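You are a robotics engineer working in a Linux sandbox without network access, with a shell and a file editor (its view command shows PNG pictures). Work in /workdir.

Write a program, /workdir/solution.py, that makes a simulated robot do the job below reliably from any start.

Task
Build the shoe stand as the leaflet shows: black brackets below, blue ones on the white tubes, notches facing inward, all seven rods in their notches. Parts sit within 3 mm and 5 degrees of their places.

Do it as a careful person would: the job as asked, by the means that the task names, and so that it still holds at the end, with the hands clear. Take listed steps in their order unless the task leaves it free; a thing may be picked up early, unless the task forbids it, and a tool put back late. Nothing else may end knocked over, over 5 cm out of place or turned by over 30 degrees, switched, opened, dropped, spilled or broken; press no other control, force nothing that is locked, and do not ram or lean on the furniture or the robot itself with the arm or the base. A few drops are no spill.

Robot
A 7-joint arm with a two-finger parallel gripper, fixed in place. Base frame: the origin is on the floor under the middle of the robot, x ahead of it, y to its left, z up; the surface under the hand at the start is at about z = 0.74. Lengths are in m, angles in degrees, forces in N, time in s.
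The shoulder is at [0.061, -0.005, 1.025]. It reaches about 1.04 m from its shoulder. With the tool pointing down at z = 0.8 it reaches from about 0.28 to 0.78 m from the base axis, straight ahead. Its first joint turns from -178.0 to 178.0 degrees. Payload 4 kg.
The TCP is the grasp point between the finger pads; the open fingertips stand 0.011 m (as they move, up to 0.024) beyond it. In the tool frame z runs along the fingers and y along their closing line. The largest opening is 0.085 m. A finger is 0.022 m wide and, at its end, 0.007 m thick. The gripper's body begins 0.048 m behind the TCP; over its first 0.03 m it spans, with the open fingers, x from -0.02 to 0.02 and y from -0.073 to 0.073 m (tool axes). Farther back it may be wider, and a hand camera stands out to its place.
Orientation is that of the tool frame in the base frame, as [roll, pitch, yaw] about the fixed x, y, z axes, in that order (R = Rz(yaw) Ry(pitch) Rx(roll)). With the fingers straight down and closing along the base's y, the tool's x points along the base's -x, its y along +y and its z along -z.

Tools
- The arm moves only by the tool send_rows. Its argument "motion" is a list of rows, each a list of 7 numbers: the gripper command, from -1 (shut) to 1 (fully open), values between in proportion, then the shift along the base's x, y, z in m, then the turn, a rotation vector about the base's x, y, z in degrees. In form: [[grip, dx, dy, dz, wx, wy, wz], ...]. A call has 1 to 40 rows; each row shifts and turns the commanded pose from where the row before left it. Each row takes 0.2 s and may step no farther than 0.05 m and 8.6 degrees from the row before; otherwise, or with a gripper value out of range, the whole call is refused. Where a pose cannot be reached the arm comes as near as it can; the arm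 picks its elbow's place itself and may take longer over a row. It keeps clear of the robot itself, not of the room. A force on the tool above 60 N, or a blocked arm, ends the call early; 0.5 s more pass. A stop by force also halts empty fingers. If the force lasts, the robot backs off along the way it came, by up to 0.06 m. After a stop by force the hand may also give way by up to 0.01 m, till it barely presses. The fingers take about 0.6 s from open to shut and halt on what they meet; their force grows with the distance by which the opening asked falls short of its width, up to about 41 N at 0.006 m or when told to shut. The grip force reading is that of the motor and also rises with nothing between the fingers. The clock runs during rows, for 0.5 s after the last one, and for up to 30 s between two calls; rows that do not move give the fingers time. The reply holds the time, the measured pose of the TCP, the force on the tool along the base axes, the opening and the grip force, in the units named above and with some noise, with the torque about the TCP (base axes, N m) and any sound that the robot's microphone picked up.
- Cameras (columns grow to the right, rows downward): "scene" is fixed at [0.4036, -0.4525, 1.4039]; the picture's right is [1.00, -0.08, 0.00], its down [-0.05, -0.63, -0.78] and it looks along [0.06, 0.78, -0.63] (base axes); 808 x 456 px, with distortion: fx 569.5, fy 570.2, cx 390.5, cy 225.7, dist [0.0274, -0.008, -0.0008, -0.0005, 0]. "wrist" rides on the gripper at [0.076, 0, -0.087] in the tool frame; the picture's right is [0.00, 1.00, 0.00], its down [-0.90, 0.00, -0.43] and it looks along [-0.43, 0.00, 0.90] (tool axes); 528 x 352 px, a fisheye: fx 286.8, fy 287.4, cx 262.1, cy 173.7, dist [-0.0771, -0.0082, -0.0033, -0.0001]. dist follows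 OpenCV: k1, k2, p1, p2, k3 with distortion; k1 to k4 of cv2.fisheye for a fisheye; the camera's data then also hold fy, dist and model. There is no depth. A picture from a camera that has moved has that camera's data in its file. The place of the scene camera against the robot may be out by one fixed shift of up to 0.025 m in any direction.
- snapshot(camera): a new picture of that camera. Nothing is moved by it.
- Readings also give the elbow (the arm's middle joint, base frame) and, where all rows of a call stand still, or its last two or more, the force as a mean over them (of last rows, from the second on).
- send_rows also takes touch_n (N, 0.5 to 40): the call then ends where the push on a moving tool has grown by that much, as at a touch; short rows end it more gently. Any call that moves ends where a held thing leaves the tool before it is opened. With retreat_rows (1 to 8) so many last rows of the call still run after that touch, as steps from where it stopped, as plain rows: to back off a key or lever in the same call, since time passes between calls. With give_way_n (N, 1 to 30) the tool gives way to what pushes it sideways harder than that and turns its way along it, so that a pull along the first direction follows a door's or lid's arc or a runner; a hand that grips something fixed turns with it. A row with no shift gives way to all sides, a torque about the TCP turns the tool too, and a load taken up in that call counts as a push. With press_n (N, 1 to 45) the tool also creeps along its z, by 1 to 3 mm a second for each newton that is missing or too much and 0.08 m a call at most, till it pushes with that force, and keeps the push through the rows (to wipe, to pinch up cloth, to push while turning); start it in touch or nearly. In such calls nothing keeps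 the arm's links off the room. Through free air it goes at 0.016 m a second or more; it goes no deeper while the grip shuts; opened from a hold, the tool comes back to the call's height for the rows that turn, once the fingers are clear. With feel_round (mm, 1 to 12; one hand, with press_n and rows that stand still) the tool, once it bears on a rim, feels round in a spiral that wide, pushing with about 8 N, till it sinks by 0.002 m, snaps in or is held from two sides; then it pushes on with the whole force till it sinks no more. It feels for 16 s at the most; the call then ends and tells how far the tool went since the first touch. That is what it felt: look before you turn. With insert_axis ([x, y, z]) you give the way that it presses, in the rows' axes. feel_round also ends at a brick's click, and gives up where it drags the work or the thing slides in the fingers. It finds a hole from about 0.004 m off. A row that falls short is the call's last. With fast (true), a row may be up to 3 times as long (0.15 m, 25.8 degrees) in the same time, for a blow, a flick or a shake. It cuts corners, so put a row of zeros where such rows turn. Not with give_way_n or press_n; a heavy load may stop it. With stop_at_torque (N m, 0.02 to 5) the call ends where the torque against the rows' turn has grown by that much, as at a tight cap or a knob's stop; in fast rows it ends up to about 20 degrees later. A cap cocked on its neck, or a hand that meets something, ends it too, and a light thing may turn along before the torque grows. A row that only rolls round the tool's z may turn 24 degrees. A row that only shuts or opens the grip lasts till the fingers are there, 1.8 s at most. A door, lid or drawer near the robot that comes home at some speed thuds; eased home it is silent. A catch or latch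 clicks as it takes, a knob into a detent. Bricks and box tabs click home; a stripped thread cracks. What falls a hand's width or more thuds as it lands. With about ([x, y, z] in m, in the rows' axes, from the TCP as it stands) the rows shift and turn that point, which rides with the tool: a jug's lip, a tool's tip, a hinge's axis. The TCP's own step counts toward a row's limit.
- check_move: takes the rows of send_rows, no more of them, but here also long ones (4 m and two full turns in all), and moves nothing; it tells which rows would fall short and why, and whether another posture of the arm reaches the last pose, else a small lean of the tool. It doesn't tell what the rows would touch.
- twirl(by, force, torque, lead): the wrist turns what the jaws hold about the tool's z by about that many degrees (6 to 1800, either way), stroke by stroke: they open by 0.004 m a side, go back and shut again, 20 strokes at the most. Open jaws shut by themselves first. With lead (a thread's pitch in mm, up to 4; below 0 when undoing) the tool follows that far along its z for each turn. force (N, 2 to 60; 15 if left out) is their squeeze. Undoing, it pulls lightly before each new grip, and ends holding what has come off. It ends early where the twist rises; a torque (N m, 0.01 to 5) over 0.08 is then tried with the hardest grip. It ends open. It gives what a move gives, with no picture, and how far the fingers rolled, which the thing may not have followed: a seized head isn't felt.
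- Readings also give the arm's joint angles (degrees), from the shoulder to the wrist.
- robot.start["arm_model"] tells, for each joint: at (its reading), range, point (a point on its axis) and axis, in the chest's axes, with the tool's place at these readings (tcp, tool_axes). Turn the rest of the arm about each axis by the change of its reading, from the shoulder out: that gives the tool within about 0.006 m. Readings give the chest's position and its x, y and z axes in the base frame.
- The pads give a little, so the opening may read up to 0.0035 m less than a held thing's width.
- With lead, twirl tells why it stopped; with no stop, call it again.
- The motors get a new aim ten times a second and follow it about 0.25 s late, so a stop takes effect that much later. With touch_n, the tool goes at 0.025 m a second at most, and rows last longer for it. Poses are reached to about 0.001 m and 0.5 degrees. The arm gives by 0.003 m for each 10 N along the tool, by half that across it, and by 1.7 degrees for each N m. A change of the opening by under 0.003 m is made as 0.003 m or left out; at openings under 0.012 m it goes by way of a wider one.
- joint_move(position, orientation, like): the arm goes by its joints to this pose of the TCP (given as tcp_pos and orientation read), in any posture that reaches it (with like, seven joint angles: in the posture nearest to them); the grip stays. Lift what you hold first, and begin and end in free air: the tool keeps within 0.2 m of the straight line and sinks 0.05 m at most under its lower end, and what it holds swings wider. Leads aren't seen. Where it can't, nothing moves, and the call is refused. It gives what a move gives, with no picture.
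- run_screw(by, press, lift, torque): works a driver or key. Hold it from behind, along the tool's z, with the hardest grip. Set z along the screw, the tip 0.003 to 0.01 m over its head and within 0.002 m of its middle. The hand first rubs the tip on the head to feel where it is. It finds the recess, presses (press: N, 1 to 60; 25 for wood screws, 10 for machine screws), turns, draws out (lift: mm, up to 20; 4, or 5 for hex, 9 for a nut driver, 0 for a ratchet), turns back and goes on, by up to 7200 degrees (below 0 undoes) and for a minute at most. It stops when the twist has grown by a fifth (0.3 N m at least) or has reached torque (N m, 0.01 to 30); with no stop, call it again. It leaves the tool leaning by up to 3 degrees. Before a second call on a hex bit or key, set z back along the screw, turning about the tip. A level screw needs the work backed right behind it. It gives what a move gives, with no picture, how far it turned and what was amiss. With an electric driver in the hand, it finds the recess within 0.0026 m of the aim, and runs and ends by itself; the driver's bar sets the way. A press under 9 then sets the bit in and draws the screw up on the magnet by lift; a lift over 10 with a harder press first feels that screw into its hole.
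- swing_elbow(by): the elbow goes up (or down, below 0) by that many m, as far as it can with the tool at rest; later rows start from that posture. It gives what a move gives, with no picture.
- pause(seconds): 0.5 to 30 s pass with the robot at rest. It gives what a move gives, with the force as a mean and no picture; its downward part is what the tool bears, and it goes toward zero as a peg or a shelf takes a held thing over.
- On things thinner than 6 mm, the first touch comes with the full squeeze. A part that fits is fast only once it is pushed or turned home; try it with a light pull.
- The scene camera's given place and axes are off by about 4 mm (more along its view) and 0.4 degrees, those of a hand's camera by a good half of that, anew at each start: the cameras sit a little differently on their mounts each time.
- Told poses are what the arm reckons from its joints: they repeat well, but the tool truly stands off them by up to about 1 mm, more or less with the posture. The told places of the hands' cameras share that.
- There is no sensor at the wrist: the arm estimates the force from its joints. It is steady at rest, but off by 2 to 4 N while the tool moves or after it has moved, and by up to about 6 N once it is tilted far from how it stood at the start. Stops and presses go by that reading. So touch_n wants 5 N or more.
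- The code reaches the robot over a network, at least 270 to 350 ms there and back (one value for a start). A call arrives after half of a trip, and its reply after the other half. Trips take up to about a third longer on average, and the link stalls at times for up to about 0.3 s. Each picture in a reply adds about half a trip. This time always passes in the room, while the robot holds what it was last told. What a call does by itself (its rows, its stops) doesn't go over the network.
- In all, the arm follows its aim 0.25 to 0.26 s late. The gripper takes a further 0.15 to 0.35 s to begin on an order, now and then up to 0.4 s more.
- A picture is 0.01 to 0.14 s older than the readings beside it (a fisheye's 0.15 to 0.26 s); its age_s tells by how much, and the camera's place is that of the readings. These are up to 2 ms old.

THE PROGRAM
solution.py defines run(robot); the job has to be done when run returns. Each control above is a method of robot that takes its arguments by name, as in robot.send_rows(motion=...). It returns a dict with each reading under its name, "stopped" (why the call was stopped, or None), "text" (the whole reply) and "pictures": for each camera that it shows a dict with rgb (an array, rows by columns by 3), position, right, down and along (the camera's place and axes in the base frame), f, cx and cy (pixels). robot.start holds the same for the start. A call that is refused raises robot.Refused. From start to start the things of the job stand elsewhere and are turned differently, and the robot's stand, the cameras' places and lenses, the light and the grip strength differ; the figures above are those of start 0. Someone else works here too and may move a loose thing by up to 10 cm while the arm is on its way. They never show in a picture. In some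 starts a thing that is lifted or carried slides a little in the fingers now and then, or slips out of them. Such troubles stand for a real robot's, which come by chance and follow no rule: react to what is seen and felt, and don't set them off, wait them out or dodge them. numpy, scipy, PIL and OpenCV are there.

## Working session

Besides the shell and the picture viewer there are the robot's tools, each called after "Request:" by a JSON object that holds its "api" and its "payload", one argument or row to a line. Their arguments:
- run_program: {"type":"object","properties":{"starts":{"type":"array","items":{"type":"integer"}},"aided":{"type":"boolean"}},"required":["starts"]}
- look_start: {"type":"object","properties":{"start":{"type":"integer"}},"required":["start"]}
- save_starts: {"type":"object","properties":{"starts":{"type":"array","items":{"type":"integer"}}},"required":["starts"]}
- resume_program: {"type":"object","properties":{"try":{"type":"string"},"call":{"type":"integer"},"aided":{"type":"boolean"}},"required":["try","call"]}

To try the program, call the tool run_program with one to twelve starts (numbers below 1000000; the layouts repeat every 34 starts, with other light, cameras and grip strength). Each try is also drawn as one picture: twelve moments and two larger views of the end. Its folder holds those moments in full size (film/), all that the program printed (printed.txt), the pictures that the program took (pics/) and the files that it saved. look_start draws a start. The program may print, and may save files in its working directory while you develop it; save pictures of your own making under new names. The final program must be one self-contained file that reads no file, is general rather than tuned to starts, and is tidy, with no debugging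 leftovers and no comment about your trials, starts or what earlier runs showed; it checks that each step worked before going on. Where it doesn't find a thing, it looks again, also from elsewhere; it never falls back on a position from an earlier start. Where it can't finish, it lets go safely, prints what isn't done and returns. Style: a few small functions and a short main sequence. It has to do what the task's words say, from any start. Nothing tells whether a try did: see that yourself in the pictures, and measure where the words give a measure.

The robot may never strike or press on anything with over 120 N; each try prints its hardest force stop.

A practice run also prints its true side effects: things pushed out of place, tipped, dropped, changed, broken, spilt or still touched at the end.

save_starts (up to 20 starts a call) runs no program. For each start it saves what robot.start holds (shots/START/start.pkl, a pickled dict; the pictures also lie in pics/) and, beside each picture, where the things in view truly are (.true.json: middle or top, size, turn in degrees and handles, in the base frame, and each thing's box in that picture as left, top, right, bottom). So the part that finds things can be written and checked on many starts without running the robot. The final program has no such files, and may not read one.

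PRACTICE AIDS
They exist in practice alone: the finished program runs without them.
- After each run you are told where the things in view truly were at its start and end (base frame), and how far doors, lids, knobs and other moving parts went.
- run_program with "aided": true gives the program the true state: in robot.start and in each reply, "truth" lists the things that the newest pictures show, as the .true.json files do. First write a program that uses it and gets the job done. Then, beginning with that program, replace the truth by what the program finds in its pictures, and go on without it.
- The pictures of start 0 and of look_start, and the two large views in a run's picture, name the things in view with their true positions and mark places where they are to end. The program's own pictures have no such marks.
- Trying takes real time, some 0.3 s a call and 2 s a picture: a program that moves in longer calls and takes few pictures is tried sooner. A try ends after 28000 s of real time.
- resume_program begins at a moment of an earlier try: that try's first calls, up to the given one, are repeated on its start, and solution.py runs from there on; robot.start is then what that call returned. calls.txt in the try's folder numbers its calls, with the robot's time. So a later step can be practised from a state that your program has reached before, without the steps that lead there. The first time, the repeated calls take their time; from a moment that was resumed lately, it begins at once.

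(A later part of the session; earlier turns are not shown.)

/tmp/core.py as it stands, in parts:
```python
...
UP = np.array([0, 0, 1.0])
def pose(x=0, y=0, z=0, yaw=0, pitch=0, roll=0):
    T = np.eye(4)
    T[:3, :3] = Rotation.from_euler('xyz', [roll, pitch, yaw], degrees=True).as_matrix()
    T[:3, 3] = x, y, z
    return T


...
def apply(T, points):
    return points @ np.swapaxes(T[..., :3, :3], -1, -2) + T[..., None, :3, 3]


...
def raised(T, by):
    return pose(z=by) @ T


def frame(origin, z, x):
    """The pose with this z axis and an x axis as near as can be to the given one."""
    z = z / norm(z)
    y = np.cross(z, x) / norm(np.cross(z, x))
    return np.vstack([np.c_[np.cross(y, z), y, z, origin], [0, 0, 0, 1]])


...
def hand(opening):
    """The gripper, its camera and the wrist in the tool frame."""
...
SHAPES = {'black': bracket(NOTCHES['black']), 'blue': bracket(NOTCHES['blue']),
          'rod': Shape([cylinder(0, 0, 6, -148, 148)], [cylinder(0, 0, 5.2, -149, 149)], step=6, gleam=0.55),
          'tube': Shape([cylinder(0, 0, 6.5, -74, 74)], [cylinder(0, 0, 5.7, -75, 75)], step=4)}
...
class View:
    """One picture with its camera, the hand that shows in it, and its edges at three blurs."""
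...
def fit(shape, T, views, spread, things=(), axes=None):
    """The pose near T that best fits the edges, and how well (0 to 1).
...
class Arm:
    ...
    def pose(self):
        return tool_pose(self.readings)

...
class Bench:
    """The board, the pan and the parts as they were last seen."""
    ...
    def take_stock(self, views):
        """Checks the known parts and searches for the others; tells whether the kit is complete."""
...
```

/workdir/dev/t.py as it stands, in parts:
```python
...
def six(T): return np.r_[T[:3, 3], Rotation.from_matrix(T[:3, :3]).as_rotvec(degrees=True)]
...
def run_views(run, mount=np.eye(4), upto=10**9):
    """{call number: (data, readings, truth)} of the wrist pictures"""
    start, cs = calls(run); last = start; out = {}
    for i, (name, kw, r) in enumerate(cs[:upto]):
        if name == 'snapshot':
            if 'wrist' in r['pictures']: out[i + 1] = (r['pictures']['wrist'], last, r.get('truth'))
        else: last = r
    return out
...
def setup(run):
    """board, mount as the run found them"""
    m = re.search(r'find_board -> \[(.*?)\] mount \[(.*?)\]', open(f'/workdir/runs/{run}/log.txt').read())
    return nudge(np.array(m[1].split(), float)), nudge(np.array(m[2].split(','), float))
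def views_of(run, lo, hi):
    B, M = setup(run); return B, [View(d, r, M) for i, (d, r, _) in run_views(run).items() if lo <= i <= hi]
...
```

View /workdir/runs/011_start16/film.png

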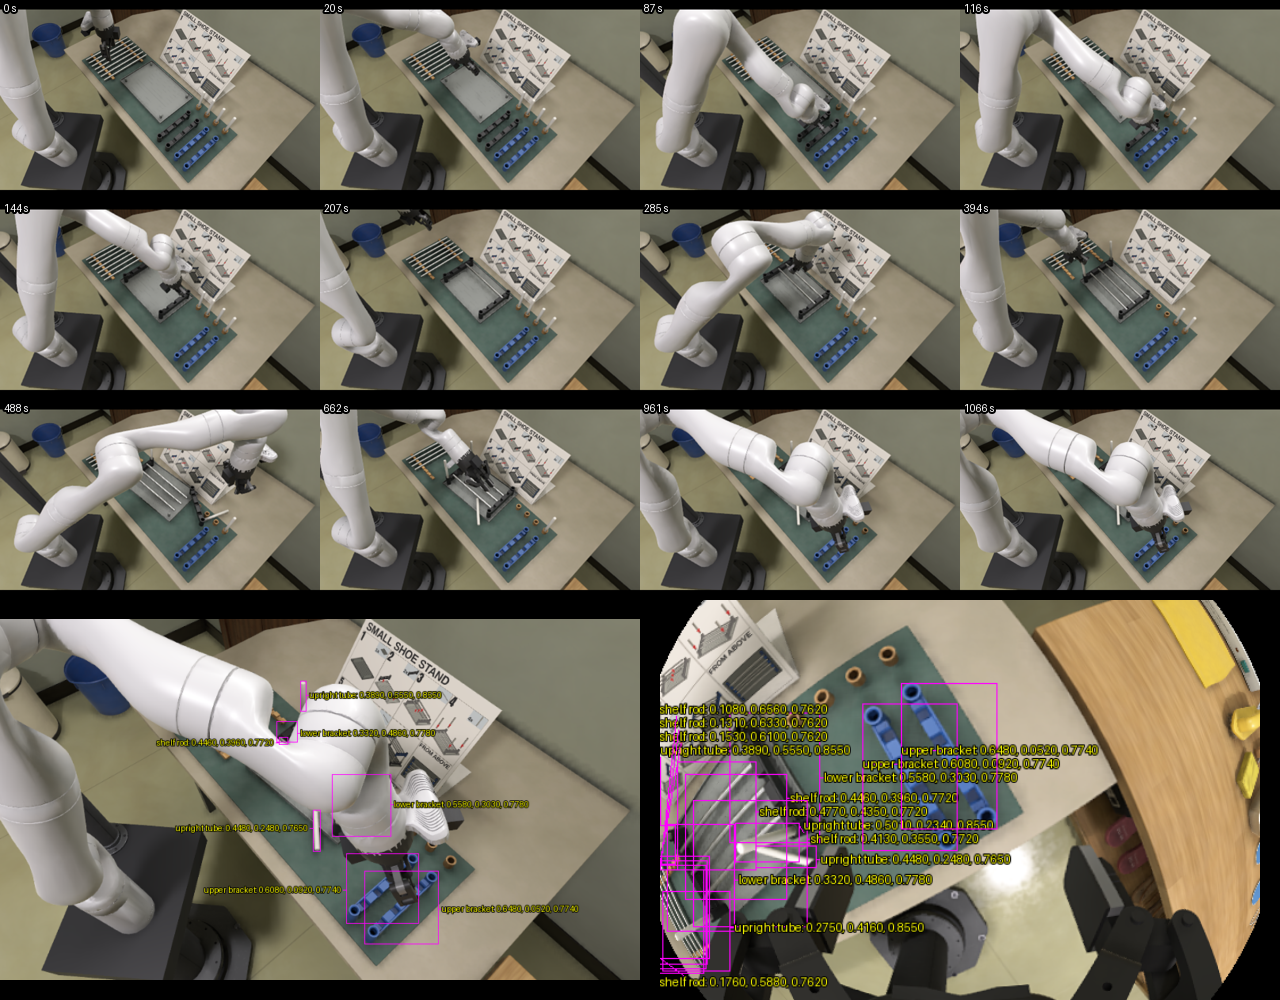

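```bash
cd /workdir
cd dev; cat > t14.py <<'EOF'
from t import *
kind=sys.argv[1]
name={'tube':'upright tube','black':'lower bracket','blue':'upper bracket'}[kind]
for run in sys.argv[2:]:
    B,M=setup(run); rv=run_views(run)
    log=open(f'/workdir/runs/{run}/log.txt').read()
    hov=sorted({int(m[1]) for m in re.finditer(r'^\[(\d+) [^\]]*\]\s+fit '+kind+' .*HAND', log, re.M)})
    for k in hov:
        v=View(rv[k][0],rv[k][1],M); A=v.hand[1]
        x=min([x for x in rv[k][2] if x['name']==name],key=lambda x:norm(np.multiply(x['centre'],1000)-A[:3,3]))
        lean=np.degrees(np.arcsin(A[2,0]))
        if abs(lean-20)>6: continue
        axes=frame(A[:3,3],UP,np.cross(UP,A[:3,1]))
        T0=axes@pose(z=-60)
        out=[]
        for s in range(0,31,6):
            f=fit(SHAPES[kind],raised(T0,-s),[v],[0.6,0.2,3,0.1,2,0.1],axes=axes)
            d=six(inv(axes)@f.pose@inv(T0)@axes)
            out.append((f.support,f'{-d[2]:.0f}/{d[4]:.1f}:{f.support:.0f}'))
        c=apply(inv(T0),np.multiply(x['centre'],1000))[0]
        print(run[4:],k,'true',c,x['tilt'],'|',' '.join(o[1] for o in out),'| best',max(out)[1])
for n in (3,16):
    B,M=setup(f'011_start{n}')
    for k,(d,r,tr) in run_views(f'011_start{n}').items():
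        L=[x for x in tr if 'leaflet' in x['name']]
        if L: print(L[0], apply(inv(B),np.multiply(L[0]['centre'],1000))); break
EOF
python t14.py tube 011_start16 011_start3 011_start6
```

```text
start16 164 true [1.3 0.5 0.1] 0 | 2/-0.9:38 9/-0.3:32 11/-0.4:32 17/-0.1:29 20/-0.1:27 25/-1.3:24 | best 2/-0.9:38
start16 184 true [-0.5  0.1  0.2] 0 | -1/-0.2:43 5/0.3:39 11/0.7:37 18/0.8:37 22/0.9:35 25/0.9:32 | best -1/-0.2:43
start16 204 true [ -0.1  -0.3 -17.4] 0 | -1/-1.0:35 7/-0.3:38 9/-0.4:37 19/0.2:37 21/0.1:36 24/0.2:32 | best 7/-0.3:38
start16 208 true [  0.4   0.8 -18.1] 0 | -2/-1.3:36 9/-0.4:37 9/-0.5:36 15/-0.3:32 23/0.1:26 33/0.7:29 | best 9/-0.4:37
start16 212 true [ -1.6  -0.4 -17.5] 1 | -5/-0.5:40 2/0.2:37 13/0.9:37 14/0.8:36 17/0.8:34 31/1.9:30 | best -5/-0.5:40
start16 216 true [  1.1  -0.4 -17.9] 2 | -2/-2.7:44 2/-2.4:42 7/-1.9:38 15/-1.4:37 22/-1.0:36 30/-0.4:35 | best -2/-2.7:44
start16 226 true [ -8.1  -0.5 -17.8] 7 | -5/-2.5:14 5/-1.6:10 18/-0.9:16 19/-1.0:18 20/-1.0:18 25/-0.8:16 | best 20/-1.0:18
start16 230 true [-12.1  -0.4 -17.2] 11 | -3/-2.0:15 5/-1.4:12 18/-0.4:18 20/-0.4:19 21/-0.5:19 25/-0.3:17 | best 21/-0.5:19
start16 234 true [-16.7   0.5 -17.2] 14 | -4/-0.9:13 4/-0.2:9 19/1.0:16 21/0.9:17 23/0.9:19 25/0.9:19 | best 23/0.9:19
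start16 238 true [-19.5  -0.5 -16.4] 17 | -2/-3.0:14 0/-2.8:12 19/-1.2:19 20/-1.2:19 21/-1.3:19 25/-1.1:17 | best 20/-1.2:19
start16 341 true [ 0.3  1.  -0.3] 0 | 1/-0.0:28 2/-0.1:28 14/0.7:25 16/0.6:24 20/0.7:21 27/0.9:17 | best 2/-0.1:28
start3 138 true [-2.2  0.8 -0.3] 0 | 0/-2.8:30 5/-2.3:28 10/-2.0:28 12/-2.0:26 18/-1.7:20 25/-1.3:14 | best 0/-2.8:30
start3 158 true [-2.6 -0.  -0.2] 0 | 0/-0.3:40 9/0.1:37 10/0.1:37 13/0.1:35 19/0.4:31 27/0.8:26 | best 0/-0.3:40
start3 178 true [-2.  -0.3  2.9] 0 | -2/-0.4:34 8/0.4:28 12/0.5:29 14/0.5:28 23/1.0:26 25/0.9:25 | best -2/-0.4:34
start3 198 true [-1.8 -0.3  1.3] 0 | 1/-0.4:44 1/-0.5:44 13/0.2:38 14/0.1:38 20/-1.0:31 26/-0.7:28 | best 1/-0.5:44
start6 139 true [ 0.4 -0.3  0.4] 0 | -2/0.1:36 7/0.6:35 8/0.6:33 14/0.8:29 19/1.0:24 24/1.2:20 | best -2/0.1:36
start6 159 true [-0.2  0.1 -0.3] 0 | -1/-2.0:17 6/-1.4:18 7/-1.5:17 15/-1.0:13 20/1.0:13 24/1.1:9 | best 6/-1.4:18
start6 179 true [ 0.9  0.3 -0.5] 0 | 0/-0.5:34 1/-0.6:34 11/0.1:30 18/0.4:28 20/0.4:28 28/0.9:25 | best 0/-0.5:34
start6 199 true [0.8 0.2 0.4] 0 | -0/-0.5:35 6/-0.1:32 11/0.0:32 12/-0.1:31 19/-1.6:28 25/-1.4:23 | best -0/-0.5:35
{'name': 'shoe stand leaflet', 'centre': [0.661, 0.56, 0.873], 'size': [0.42, 0.193, 0.265], 'yaw': -34.0, 'tilt': 0, 'foot_top_z': [0.74, 1.005]} [[ -3.5 321.1 133.6]]
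{'name': 'shoe stand leaflet', 'centre': [0.645, 0.537, 0.873], 'size': [0.42, 0.193, 0.265], 'yaw': -47.0, 'tilt': 0, 'foot_top_z': [0.74, 1.005]} [[ 51.8 295.9 132.6]]
```

```bash
cd /workdir/dev; nproc; cat > t15.py <<'EOF'
from t import *
import cProfile, pstats
B,views=views_of('011_start3',15,28)
bench=Bench(B); t=time.time(); c=time.process_time()
cProfile.run('bench.take_stock(views)','/tmp/prof')
print(time.time()-t,time.process_time()-c,len(bench.parts))
pstats.Stats('/tmp/prof').sort_stats('tottime').print_stats(9)
EOF
python t15.py | cut -c1-150 | grep -v "^$"
```

```text
2
33.815521478652954 35.661680651 15
Fri Jan  1 09:12:54 2027    /tmp/prof
         3221804 function calls (3219690 primitive calls) in 33.814 seconds
   Ordered by: internal time
   List reduced from 242 to 9 due to restriction <9>
   ncalls  tottime  percall  cumtime  percall filename:lineno(function)
   115204   11.077    0.000   11.077    0.000 {method 'reduce' of 'numpy.ufunc' objects}
    16968    6.169    0.000    7.500    0.000 /tmp/core.py:223(project)
    35796    5.701    0.000    5.767    0.000 /tmp/core.py:36(apply)
     8378    3.828    0.000    3.828    0.000 {remap}
    14304    1.729    0.000    4.076    0.000 /tmp/core.py:125(hides)
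     8840    0.727    0.000   25.539    0.003 /tmp/core.py:258(match)
    91188    0.643    0.000    0.643    0.000 {method 'astype' of 'numpy.ndarray' objects}
```

```bash
cd /workdir && ls && cat src/a_shapes.py
```

```text
dev
pics
runs
shots
solution.py
src
start0
v
"""Builds the shoe stand. Lengths are in mm, angles in degrees, poses are 4 x 4 matrices."""
import collections
import functools
import itertools

import cv2
import numpy as np
from numpy.linalg import inv, norm
from scipy.spatial.transform import Rotation


class Mishap(Exception):
    """A step did not go as planned."""


# ---------------------------------------------------------------- geometry

UP = np.array([0, 0, 1.0])


def pose(x=0, y=0, z=0, yaw=0, pitch=0, roll=0):
    T = np.eye(4)
    T[:3, :3] = Rotation.from_euler('xyz', [roll, pitch, yaw], degrees=True).as_matrix()
    T[:3, 3] = x, y, z
    return T


def nudge(d):
    """Poses from rows of shift and rotation vector."""
    T = np.zeros(d.shape[:-1] + (4, 4))
    T[..., :3, :3] = Rotation.from_rotvec(d[..., 3:], degrees=True).as_matrix()
    T[..., :3, 3], T[..., 3, 3] = d[..., :3], 1
    return T


def apply(T, points):
    return points @ np.swapaxes(T[..., :3, :3], -1, -2) + T[..., None, :3, 3]


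def wrap(angle):
    return (angle + 180) % 360 - 180


def bearing(v):
    return np.degrees(np.arctan2(v[1], v[0]))


def angle(a, b):
    return np.degrees(np.arctan2(norm(np.cross(a, b)), np.dot(a, b)))


def raised(T, by):
    return pose(z=by) @ T


def frame(origin, z, x):
    """The pose with this z axis and an x axis as near as can be to the given one."""
    z = z / norm(z)
    y = np.cross(z, x) / norm(np.cross(z, x))
    return np.vstack([np.c_[np.cross(y, z), y, z, origin], [0, 0, 0, 1]])


def box(x0, x1, y0, y1, z0, z1):
    return [(x0 + x1) / 2, (y0 + y1) / 2, (z0 + z1) / 2, abs(x1 - x0) / 2, abs(y1 - y0) / 2, abs(z1 - z0) / 2, 0]


def cylinder(x, y, radius, z0, z1):
    return [x, y, (z0 + z1) / 2, radius, radius, (z1 - z0) / 2, 1]


class Shape:
    """A union of boxes and upright cylinders.

    Marks are cylinders whose ends only show as circles; gleam is the half-angle of a shiny cylinder's highlight."""

    def __init__(self, solids, marks=(), step=3.0, gleam=0):
        self.solids, self.step, self.gleam = np.array(solids, float), step, gleam
        self.centres, self.halves, self.round = self.solids[:, :3], self.solids[:, 3:6], self.solids[:, 6] > 0
        points, along, a, b = map(np.vstack, zip(*[e for s in self.solids for e in self.corners(s)]))
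        sharp = np.all([self.distance(points + 0.4 * d) > 0 for d in (a - b, b - a, a + b)], 0)
        lines = [(points[sharp], along[sharp])] + [e[:2] for s in marks for e in self.corners(np.array(s))]
        self.edges = np.vstack([np.hstack(line) for line in lines])
        ribs = [c + h * [np.cos(t), np.sin(t), 0] + self.spread(h[2]) * [0, 0, 1]
                for c, h in zip(self.centres[self.round], self.halves[self.round]) for t in np.arange(6) * np.pi / 3]
        self.skin = np.vstack([points[sharp], *ribs])

    def spread(self, half):
        n = max(1, round(2 * half / self.step))
        return ((np.arange(n)[:, None] + 0.5) / n * 2 - 1) * half

    def corners(self, solid):
        """Points on each edge of a solid, with the edge's direction and the normals of its two faces."""
        centre, half, axes = solid[:3], solid[3:6], np.eye(3)
        if solid[6]:
            t = np.linspace(0, 2 * np.pi, 24, endpoint=False)
            out = np.c_[np.cos(t), np.sin(t), 0 * t]
            for up in (axes[2], -axes[2]):
                yield np.broadcast_arrays(centre + (out + up) * half, np.cross(out, up), out, up)
            return
        for k, i, j in itertools.product(range(3), (-1, 1), (-1, 1)):
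            a, b = i * axes[k - 1], j * axes[k - 2]
            yield np.broadcast_arrays(centre + (a + b) * half + self.spread(half[k]) * axes[k], axes[k], a, b)

    def outline(self, eye):
        """Rows for the edges that show from the eye: point, direction, and the way to the brighter side if known."""
        rows = [np.c_[self.edges, np.zeros((len(self.edges), 3))]]
        for centre, half in zip(self.centres[self.round], self.halves[self.round]):
            to_eye = (eye - centre)[:2]
            rim = np.arccos(min(1, half[0] / norm(to_eye)))
            for turn in (rim, -rim, self.gleam, -self.gleam)[:4 if self.gleam else 2]:
                out = pose(yaw=bearing(to_eye) + np.degrees(turn))[:3, 0]
                points = centre + half * out + self.spread(half[2]) * UP
                brighter = np.cross(out, UP) * np.sign(turn) * (abs(turn) == self.gleam)
                rows.append(np.hstack(np.broadcast_arrays(points, UP, brighter)))
        rows = np.vstack(rows)
        return rows[~self.hides(rows[:, :3], eye)].reshape(-1, 3, 3)

    def distance(self, points):
        q = np.abs(points[..., None, :] - self.centres)
        q[..., self.round, 0] = np.hypot(q[..., self.round, 0], q[..., self.round, 1])
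        q[..., self.round, 1] = 0
        q -= self.halves
        return (norm(np.maximum(q, 0), axis=-1) + np.minimum(q.max(-1), 0)).min(-1)

    def hides(self, points, eye):
        start, ray, half = points[:, None] - self.centres, (eye - points)[:, None] + 1e-9, self.halves - 0.1
        enter, leave = (-half * np.sign(ray) - start) / ray, (half * np.sign(ray) - start) / ray
        flat = (ray[..., :2] ** 2).sum(-1)
        middle = -(start * ray)[..., :2].sum(-1) / flat
        root = np.sqrt(np.maximum(0, middle ** 2 - ((start[..., :2] ** 2).sum(-1) - half[:, 0] ** 2) / flat))
        root[:, ~self.round] = np.inf
        enter, leave = np.maximum(enter.max(-1), middle - root), np.minimum(leave.min(-1), middle + root)
        return (np.minimum(leave, 1) > np.maximum(enter, 0)).any(1)


class Group:
    """Shapes, each with its pose, that move as one."""

    def __init__(self, things):
        self.things = things

    def outline(self, eye):
        eyes = [apply(inv(T), eye)[0] for _, T in self.things]
        rows = np.vstack([shape.outline(own) @ T[:3, :3].T + np.outer([1, 0, 0], T[:3, 3])
                          for (shape, T), own in zip(self.things, eyes)])
        for (shape, T), own in zip(self.things, eyes):
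            rows = rows[~shape.hides(apply(inv(T), rows[:, 0]), own)]
        return rows


def bracket(notches):
    """Origin in the middle, y along the beam, z up; the notches open toward +x."""
    ends = [-80] + [y + side * 9 for y in notches for side in (-1, 1)] + [80]
    teeth = [box(-7.5, 10.5, y0, y1, 2, 16) for y0, y1 in zip(ends[::2], ends[1::2])]
    beam = [box(-10.5, 10.5, -80, 80, -9, 2), box(-10.5, -7.5, -80, 80, 2, 16.5)]
    return Shape([cylinder(0, y, 11.75, -28, 28) for y in (-90, 90)] + teeth + beam,
                 marks=[cylinder(0, y, 6.8, -27, 27) for y in (-90, 90)])


@functools.cache
def hand(opening):
    """The gripper, its camera and the wrist in the tool frame."""
    w, tip = opening / 2, min(24, 24 - (opening - 40) * 0.28)
    finger = [(11, w, w + 8, tip - 38, tip), (13, w + 5, w + 14, tip - 48, tip - 17),
              (19, w + 1, w + 25, tip - 62, tip - 40), (19, 12, 68, -80, tip - 58)]
    fingers = [box(-x, x, s * y0, s * y1, z0, z1) for x, y0, y1, z0, z1 in finger for s in (-1, 1)]
    return Shape(fingers + [box(-22, 22, -40, 40, -80, -56), cylinder(0, 0, 47, -350, -78),
                            box(-65, 0, -30, 30, -140, -100), box(40, 98, -22, 22, -125, -92)], step=10)


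NOTCHES = {'black': (-52, 0, 52), 'blue': (-60, -20, 20, 60)}
SHAPES = {'black': bracket(NOTCHES['black']), 'blue': bracket(NOTCHES['blue']),
          'rod': Shape([cylinder(0, 0, 6, -148, 148)], [cylinder(0, 0, 5.2, -149, 149)], step=6, gleam=0.55),
          'tube': Shape([cylinder(0, 0, 6.5, -74, 74)], [cylinder(0, 0, 5.7, -75, 75)], step=4)}

# The kit's board: origin on the table under its middle, x toward the brackets, y away from the robot.
# The base pan lies loose on it and has the same frame until it is moved.
TABLE_Z = 740
PEGS = [(-145, 125), (-145, -55), (145, -55), (145, 125)]
RACK = [pose(-220 - 32 * i, 0, 22, 90, -90) for i in range(7)]
HOLDERS = [pose(228 + 56 * i, 125, 81) for i in range(4)]
MAT = box(-445, 445, -165, 165, 0, 5.5)
PAN = Shape([box(-168, 168, -78, 148, 5, 10)] + [cylinder(x, y, 6, 10, 29) for x, y in PEGS]
            + [box(-170, 170, y, y + 3, 5, 18) for y in (-80, 147)] + [box(x, x + 3, -80, 150, 5, 18) for x in (-170, 167)],
            [cylinder(x, y, 4, 33.9, 34) for x, y in PEGS], step=6)
BOARD = Shape([MAT, *PAN.solids], [cylinder(x, y, 4, 33.9, 34) for x, y in PEGS], step=10)
FITTINGS = Shape([box(-436, -196, y - 7, y + 7, 5, 25) for y in (-100, 100)]
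                 + [cylinder(*T[:2, 3], 12, 5, 30) for T in HOLDERS], step=5)
GROUND = Shape([MAT, box(-900, 900, -260, 700, -50, 0)], step=100)
LEAFLET = Shape([box(-320, 300, 180 + 0.3 * z, 500, z, z + 60) for z in range(0, 300, 60)], step=100)

# The leaflet's steps in their order, in the pan's frame.
STEPS = ([('black', pose(-145, 35, 38)), ('black', pose(145, 35, 38, 180))]
         + [('rod', pose(0, 35 + y, 46, 180, -90)) for y in NOTCHES['black'][::-1]]
         + [('tube', pose(x, y, 115)) for x, y in PEGS]
         + [('blue', pose(-145, 35, 192)), ('blue', pose(145, 35, 192, 180))]
         + [('rod', pose(0, 35 + y, 200, 180, -90)) for y in NOTCHES['blue'][::-1]])
```

```bash
cd /workdir && cat src/b_vision.py src/c_arm.py
```

```text
# ---------------------------------------------------------------- pictures

def tool_pose(reply):
    roll, pitch, yaw = reply['orientation']
    return pose(*np.multiply(reply['tcp_pos'], 1000), yaw, pitch, roll)


class View:
    """One picture with its camera, the hand that shows in it, and its edges at three blurs."""

    def __init__(self, data, readings, mount=np.eye(4)):
        self.data = data
        self.pose = np.eye(4)
        self.pose[:3] = np.c_[data['right'], data['down'], data['along'], np.multiply(data['position'], 1000)]
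        self.pose = self.pose @ mount
        self.hand = hand(round(readings['width'] * 1000)), tool_pose(readings)
        self.image = cv2.GaussianBlur(np.log(data['rgb'].astype(np.float32) + 12), (0, 0), 0.7)
        gx, gy = (cv2.Scharr(self.image, -1, *order, scale=1 / 32) for order in ((1, 0), (0, 1)))
        strongest = cv2.dilate((gx * gx + gy * gy).mean(2), np.ones((5, 5))) + 0.025 ** 2
        edges = np.dstack([(gx * gx - gy * gy).mean(2) / strongest, 2 * (gx * gy).mean(2) / strongest,
                           gx.mean(2) / np.sqrt(strongest), gy.mean(2) / np.sqrt(strongest)])
        self.edges = [cv2.GaussianBlur(edges, (0, 0), s) * s for s in (3, 1.5)] + [edges]

    def project(self, points):
        """Pixels of points given in the camera's frame."""
        x, y, z = np.moveaxis(points.astype(np.float32), -1, 0)
        k, r = [float(k) for k in self.data['dist']], np.hypot(x, y) + 1e-6
        if self.data['model'] == 'fisheye':
            t = np.minimum(np.arctan2(r, z), 1.4)
            scale = t * (1 + t ** 2 * (k[0] + t ** 2 * (k[1] + t ** 2 * (k[2] + t ** 2 * k[3])))) / r
        else:
            t = np.minimum(r / np.maximum(z, 1), 1.2)
            scale = t * (1 + t ** 2 * (k[0] + t ** 2 * k[1])) / r
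        return np.stack([self.data['f'] * scale * x + self.data['cx'], self.data['fy'] * scale * y + self.data['cy']], -1)

    def pixels(self, points):
        return self.project(apply(inv(self.pose), points))

    def shows(self, points, things=()):
        """Which points lie in the picture with neither the hand nor one of the things before them."""
        pixels, size = self.pixels(points), np.array(self.image.shape[1::-1])
        shown = np.all((pixels > 3) & (pixels < size - 4), 1)
        if self.data['model'] == 'fisheye':
            shown &= norm(pixels - size / 2, axis=1) < size[0] / 2 - 8
        for shape, T in [self.hand, *things]:
            shown[shown] = ~shape.hides(apply(inv(T), points[shown]), (inv(T) @ self.pose)[:3, 3])
        return shown

    def matcher(self, shape, T, things=()):
        """For a shape near pose T: a function that tells how well its edge points match, for many poses at once."""
        rows = shape.outline((inv(T) @ self.pose)[:3, 3])
        points, along, brighter = np.moveaxis(rows[self.shows(apply(T, rows[:, 0]), things)], 1, 0)
        along, brighter = (self.pixels(apply(T, points + d)) - self.pixels(apply(T, points)) for d in (along, brighter))
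        turn = np.arctan2(along[:, 1], along[:, 0])
        normal = np.c_[-np.sin(turn), np.cos(turn)]
        side = np.sign((normal * brighter).sum(1, keepdims=True))
        across = np.c_[-np.c_[np.cos(2 * turn), np.sin(2 * turn)] * (side == 0), normal * side].astype(np.float32)

        def match(poses, blur, mounts=np.eye(4)):
            if not len(points):
                return np.zeros((len(poses), 0))
            pixels = self.project(apply(inv(self.pose @ mounts) @ poses, points))
            return (cv2.remap(self.edges[blur], pixels.astype(np.float32), None, cv2.INTER_LINEAR) * across).sum(-1)
        return match


def climb(score, start, spread, rounds, first=600):
    """Cross-entropy search for the maximum of a score that takes rows of parameters."""
    random, mean, root = np.random.default_rng(0), start, np.diag(spread)
    for size in [first] + [150] * rounds:
        tries = mean + random.standard_normal((size, len(root))) @ root
        tries[0] = mean
        best = tries[np.argsort(-score(tries))[:16]]
        weights = np.log(17 / np.arange(1, 17))[:, None]
        weights /= weights.sum()
        middle = (weights * best).sum(0)
        root = np.linalg.qr(np.vstack([np.sqrt(0.7 * weights) * (best - middle), 0.55 * root, 0.3 * (middle - mean)]))[1]
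        mean = middle
    return mean


Fit = collections.namedtuple('Fit', 'pose quality support')


def fit(shape, T, views, spread, things=(), axes=None):
    """The pose near T that best fits the edges, and how well (0 to 1).

    spread gives the likely shifts and turns along the axes, which are the shape's own unless given."""
    axes = T if axes is None else axes
    spread, d, rest = np.array(spread, float) + 1e-3, np.zeros(6), inv(axes) @ T
    for blur in range(3):
        matchers = [view.matcher(shape, axes @ nudge(d) @ rest, things) for view in views]

        def score(rows):
            poses = axes @ nudge(rows) @ rest
            return sum(match(poses, blur).sum(1) for match in matchers) - ((rows / spread) ** 2).sum(1)
        reach = np.minimum(spread, 8 if blur else np.inf) * 0.5 ** blur
        d = climb(score, d, reach, 10, int(600 * np.prod(np.maximum(1, reach / 10))))
    T = axes @ nudge(d) @ rest
    matches = np.hstack([view.matcher(shape, T, things)(T[None], 2)[0] for view in views])
    return Fit(T, matches.sum() / max(len(matches), 30), (matches - 0.12).sum())


def track(shape, T, views, spreads, things=(), axes=None):
    """The fit with the first spread, unless one with a later spread is clearly better."""
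    fits = (fit(shape, T, views, spread, things, axes) for spread in spreads)
    return functools.reduce(lambda best, other: other if other.support > best.support + abs(best.support) / 12 + 5 else best, fits)


def calibrate(shape, T, views):
    """The shape's pose together with the error in the wrist camera's mount, from views at several headings."""
    spread, d = np.array([3, 3, 1, 0.02, 0.02, 0.5, 2, 2, 2, 0.4, 0.4, 0.4]), np.zeros(12)
    for blur, share in ((0, 1), (1, 0.6), (2, 0.3), (2, 0.1)):
        matchers = [view.matcher(shape, T @ nudge(d[:6])) for view in views]

        def score(rows):
            poses, mounts = T @ nudge(rows[:, :6]), nudge(rows[:, 6:])
            return sum(match(poses, blur, mounts).sum(1) for match in matchers) - ((rows / spread) ** 2).sum(1)
        d = climb(score, d, spread * share, 25)
    return T @ nudge(d[:6]), nudge(d[6:])


def sample(image, pixels):
    """An image's values at any array of pixels; zero outside."""
    flat = pixels.reshape(-1, 2).astype(np.float32)
    rows = np.resize(flat, (len(flat) // 1000 + 1, 1000, 2))
    values = cv2.remap(image, rows, None, cv2.INTER_LINEAR).reshape(-1, *image.shape[2:])
    return values[:len(flat)].reshape(pixels.shape[:-1] + image.shape[2:])


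def spot_board(view):
    """The board's rough pose and how sure it is, from the green mat around the grey pan."""
    cell, origin = 8, np.array([-400, -900, TABLE_Z + 8])
    grid = origin + cell * np.dstack([*np.meshgrid(np.arange(220), np.arange(240)), np.zeros((240, 220))])
    shown = view.shows(grid.reshape(-1, 3)).reshape(grid.shape[:2])
    green = sample(view.image, view.pixels(grid)) @ np.float32([-1, 2, -1])
    green = np.clip(green - np.median(green[shown]), -0.1, 0.3) * shown
    patch = cell * np.dstack([*np.meshgrid(np.arange(-62, 63), np.arange(-62, 63)), np.zeros((125, 125))])
    best = 0, None
    for yaw in range(-180, 180, 3):
        x, y, _ = np.moveaxis(apply(pose(yaw=-yaw), patch), -1, 0)
        used = (abs(x) < 460) & (abs(y) < 195)
        mat = (abs(x) < 445) & (abs(y) < 165) & ((abs(x) > 170) | (abs(y - 35) > 115))
        mat = mat * np.where((x < -200) | (x > 215) & (y < 50), 0.6, 1)
        template = ((mat - mat[used].mean()) * used).astype(np.float32)
        scores = cv2.filter2D(green.astype(np.float32), -1, template / (template ** 2).sum(), borderType=cv2.BORDER_CONSTANT)
        scores[grid[..., :2] @ pose(yaw=yaw)[:2, 1] < 0] = 0
        at = np.unravel_index(scores.argmax(), scores.shape)
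        if scores[at] > best[0]:
            best = scores[at], pose(*grid[at][:2], TABLE_Z, yaw)
    return best[::-1]


def cue(view, kind, board, things):
    """Per pixel: how much it looks like a part of this kind, and whether no known thing accounts for it."""
    on_mat = apply(board, np.array([[x, y, 6] for x in range(-190, 200, 20) for y in (-150, -120, -95)]))
    red, green, blue = np.moveaxis(view.image - np.median(sample(view.image, view.pixels(on_mat)), 0), -1, 0)
    is_blue = np.clip((blue - red - 0.2) / 0.2, 0, 1)
    if kind == 'blue':
        value = is_blue
    elif kind == 'black':
        value = np.clip(-green / 0.3, 0, 1) * np.clip((red - green) / 0.15, 0, 1) * (1 - is_blue)
    else:
        ridge = cv2.morphologyEx(view.image.min(2), cv2.MORPH_TOPHAT, cv2.getStructuringElement(cv2.MORPH_ELLIPSE, (15, 15)))
        value = np.clip(ridge / 0.3, 0, 1) * np.clip(red / 0.4, 0, 1)
    corners = np.array([[-510, -195, 0], [560, -195, 0], [560, 330, 0], [-510, 330, 0]])
    border = np.vstack([np.linspace(a, b, 20) for a, b in zip(corners, np.roll(corners, -1, 0))])
    free = cv2.fillPoly(np.zeros(value.shape, np.uint8), [view.pixels(apply(board, border)).round().astype(np.int32)], 1)
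    free *= cv2.circle(free * 0, (free.shape[1] // 2, free.shape[0] // 2), free.shape[1] // 2 - 8, 1, -1)
    for shape, T in [view.hand, *things]:
        for piece in [apply(inv(view.pose) @ T, piece) for solid in shape.solids for piece in slices(solid)]:
            if piece[:, 2].min() > 10:
                cv2.fillConvexPoly(free, cv2.convexHull(view.project(piece).round().astype(np.int32)), 0)
    free = cv2.erode(free, np.ones((3, 3)))
    return cv2.GaussianBlur(np.dstack([value * free, free]).astype(np.float32), (0, 0), 4 if kind in NOTCHES else 1.5)


def slices(solid):
    """Corner points of short pieces of a solid, which stay nearly convex in a fisheye picture."""
    t = np.arange(8) * np.pi / 4
    ring = np.c_[np.cos(t), np.sin(t)] if solid[6] else np.array([[1, 1], [1, -1], [-1, 1], [-1, -1]])
    unit = np.array([[*xy, z] for xy in ring for z in (-1, 1)], float)
    axis = 2 if solid[6] else solid[3:6].argmax()
    n, along = int(solid[3 + axis] / 25) + 1, np.eye(3)[axis]
    return [solid[:3] + solid[3:6] * (unit * (1 - along) + along * (unit + 2 * i + 1 - n) / n) for i in range(n)]


def streaks(kind, views, board, things):
    """Middles and directions of lines in space along which the views show something like this kind, best first."""
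    cues, random = [cue(view, kind, board, things) for view in views], np.random.default_rng(0)
    half = np.abs(SHAPES[kind].skin).max()
    steps = np.r_[np.linspace(-half + 4, half - 4, 24), -half - 14, -half - 7, half + 7, half + 14][:, None]

    def evidence(points):
        value, weight = np.moveaxis(sum(sample(c, view.pixels(points)) for c, view in zip(cues, views)), -1, 0)
        return value, weight

    def score(rows):
        along = (rows[:, 3:] / norm(rows[:, 3:], axis=1, keepdims=True))[:, None]
        points = rows[:, None, :3] + steps * along
        value, weight = evidence(points)
        share = (value + 0.1) / (weight + 0.7) * (points[..., 2] > TABLE_Z)
        return share[:, :24].mean(1) - 0.15 * share[:, 24:].mean(1) - 0.2 * abs(along[:, 0, 2]) * (kind in NOTCHES)

    cloud = apply(board, np.mgrid[-510:560:6, -195:300:6, 6:230:6].reshape(3, -1).T + random.uniform(-3, 3, 3))
    value, weight = evidence(cloud)
    cloud = cloud[np.argsort(-value / (weight + 1))[:3000]]
    for _ in range(8):
        a, b = cloud[random.integers(len(cloud) ** random.uniform(0.7, 1, (2, 60000)))]
        length = norm(a - b, axis=1, keepdims=True)
        slack = (2 * half - length) * random.uniform(-0.5, 0.5, length.shape)
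        along = (b - a) / (length + 1e-9)
        rows = np.c_[(a + b) / 2 + slack * along, along][abs(length[:, 0] - 1.3 * half) < 0.7 * half][:4000]
        if not len(rows):
            return
        best = climb(score, rows[score(rows).argmax()], [6, 6, 6, 0.04, 0.04, 0.04], 15)
        middle, along = best[:3], best[3:] / norm(best[3:])
        yield middle, along
        nearest = middle + np.clip((cloud - middle) @ along, -half, half)[:, None] * along
        cloud = cloud[norm(cloud - nearest, axis=1) > (25 if kind in NOTCHES else 10)]


# ---------------------------------------------------------------- the arm

SHOULDER = np.array([60, 0, 1025.0])
UPPER_ARM, FOREARM, WRIST_TO_TCP = 420.8, 314.3, 309.5
DOWN = pose(roll=180)


def tool(x, y, z, heading, lean):
    """A tool pose: the camera is on the heading's side, and the fingers lean that way from straight down."""
    return pose(x, y, z, heading, -lean) @ DOWN


def posture(T):
    """Joint angles for a tool pose with the elbow up, and the room left to the limits (below 0: out of reach)."""
    wrist = T[:3, 3] - WRIST_TO_TCP * T[:3, 2] - SHOULDER
    d = norm(wrist)
    bend = np.arccos(np.clip((d * d - UPPER_ARM ** 2 - FOREARM ** 2) / (2 * UPPER_ARM * FOREARM), -1, 1))
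    q1, q4 = bearing(wrist), np.degrees(bend)
    q2 = np.degrees(np.arccos(wrist[2] / d)) - bearing([UPPER_ARM + FOREARM * np.cos(bend), FOREARM * np.sin(bend)])
    R = pose(yaw=q1, pitch=q2 + q4)[:3, :3].T @ T[:3, :3]
    q5, q6, q7 = -bearing(R[:, 2]), np.degrees(np.arccos(np.clip(R[2, 2], -1, 1))), -bearing([R[2, 0], -R[2, 1]])
    room = min((722 - d) / 50, (d - 255) / 50, (165 - abs(q7)) / 30, (114 - q6) / 15, (q6 - 5) / 15, (165 - abs(q5)) / 30)
    return [q1, q2, 0, q4, q5, q6, q7], room


def within_reach(T):
    """The pose, moved toward or away from the robot as little as the arm needs."""
    outward = np.append((T[:3, 3] - SHOULDER)[:2], 0)
    options = (pose(*(by * outward / norm(outward))) @ T for by in sorted(range(-160, 161, 20), key=abs))
    return next((option for option in options if posture(option)[1] > 0), T)


def glide(A, B, step=40):
    """Poses from A (left out) to B along a straight line, turning the way round that the last joint allows."""
    def numbers(T):
        axis, q = np.cross(-UP, T[:3, 2]), posture(T)[0]
        swing = axis / (norm(axis) + 1e-12) * angle(-UP, T[:3, 2])
        heading = bearing(Rotation.from_rotvec(-swing, degrees=True).apply(T[:3, 0]))
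        return np.r_[T[:3, 3], swing, q[0] + q[6] + wrap(heading - q[0] - q[6])]
    a, b = numbers(A), numbers(B)
    n = int(max(norm((b - a)[:3]) / step, (norm((b - a)[3:6]) + abs((b - a)[6])) / 8)) + 1
    return [nudge(c[:6]) @ pose(yaw=c[6]) @ DOWN for c in np.linspace(a, b, n + 1)[1:]]


class Arm:
    def __init__(self, robot):
        self.robot, self.readings, self.mount, self.opening = robot, robot.start, np.eye(4), 85

    @property
    def pose(self):
        return tool_pose(self.readings)

    @property
    def width(self):
        return self.readings['width'] * 1000

    def look(self, camera='wrist'):
        data = self.robot.snapshot(camera=camera)['pictures'][camera]
        return View(data, self.readings, self.mount if camera == 'wrist' else np.eye(4))

    def send(self, poses, **options):
        """Runs through the poses; tells why the arm stopped early, if it did."""
        rows = [[self.opening / 42.5 - 1, *(B - A)[:3, 3] / 1000,
                 *Rotation.from_matrix(B[:3, :3] @ A[:3, :3].T).as_rotvec(degrees=True)]
                for A, B in zip([self.pose, *poses], poses)]
        for i in range(0, len(rows), 40):
            self.readings = self.robot.send_rows(motion=np.array(rows[i:i + 40]).tolist(), **options)
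            if self.readings['stopped']:
                return self.readings['stopped']

    def move(self, *corners, step=40):
        """Goes by straight lines through free air, giving the elbow time to clear the robot's mast."""
        for T in corners:
            stopped = None
            for _ in range(5):
                if np.abs(self.pose - T).max(0) @ [50, 50, 50, 1] > 0.3:
                    stopped = self.send(glide(self.pose, T, step))
                if not stopped or "robot's body" not in stopped:
                    break
            if stopped or norm((self.pose - T)[:3, 3]) > 8:
                raise Mishap(stopped or 'the arm fell short')

    def feel_down(self, T):
        """Goes gently to the pose or to the first touch; tells how far above the pose it ended."""
        self.send(glide(self.pose, T, 4), touch_n=8)
        return self.pose[2, 3] - T[2, 3]

    def jaws(self, opening):
        self.opening = opening
        self.send([self.pose])

    def raise_elbow(self):
        sag = SHOULDER[2] + UPPER_ARM * np.cos(np.radians(posture(self.pose)[0][1])) - 1000 * self.readings['elbow'][2]
        if sag > 50:
            self.readings = self.robot.swing_elbow(by=float(sag) / 1000)
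```

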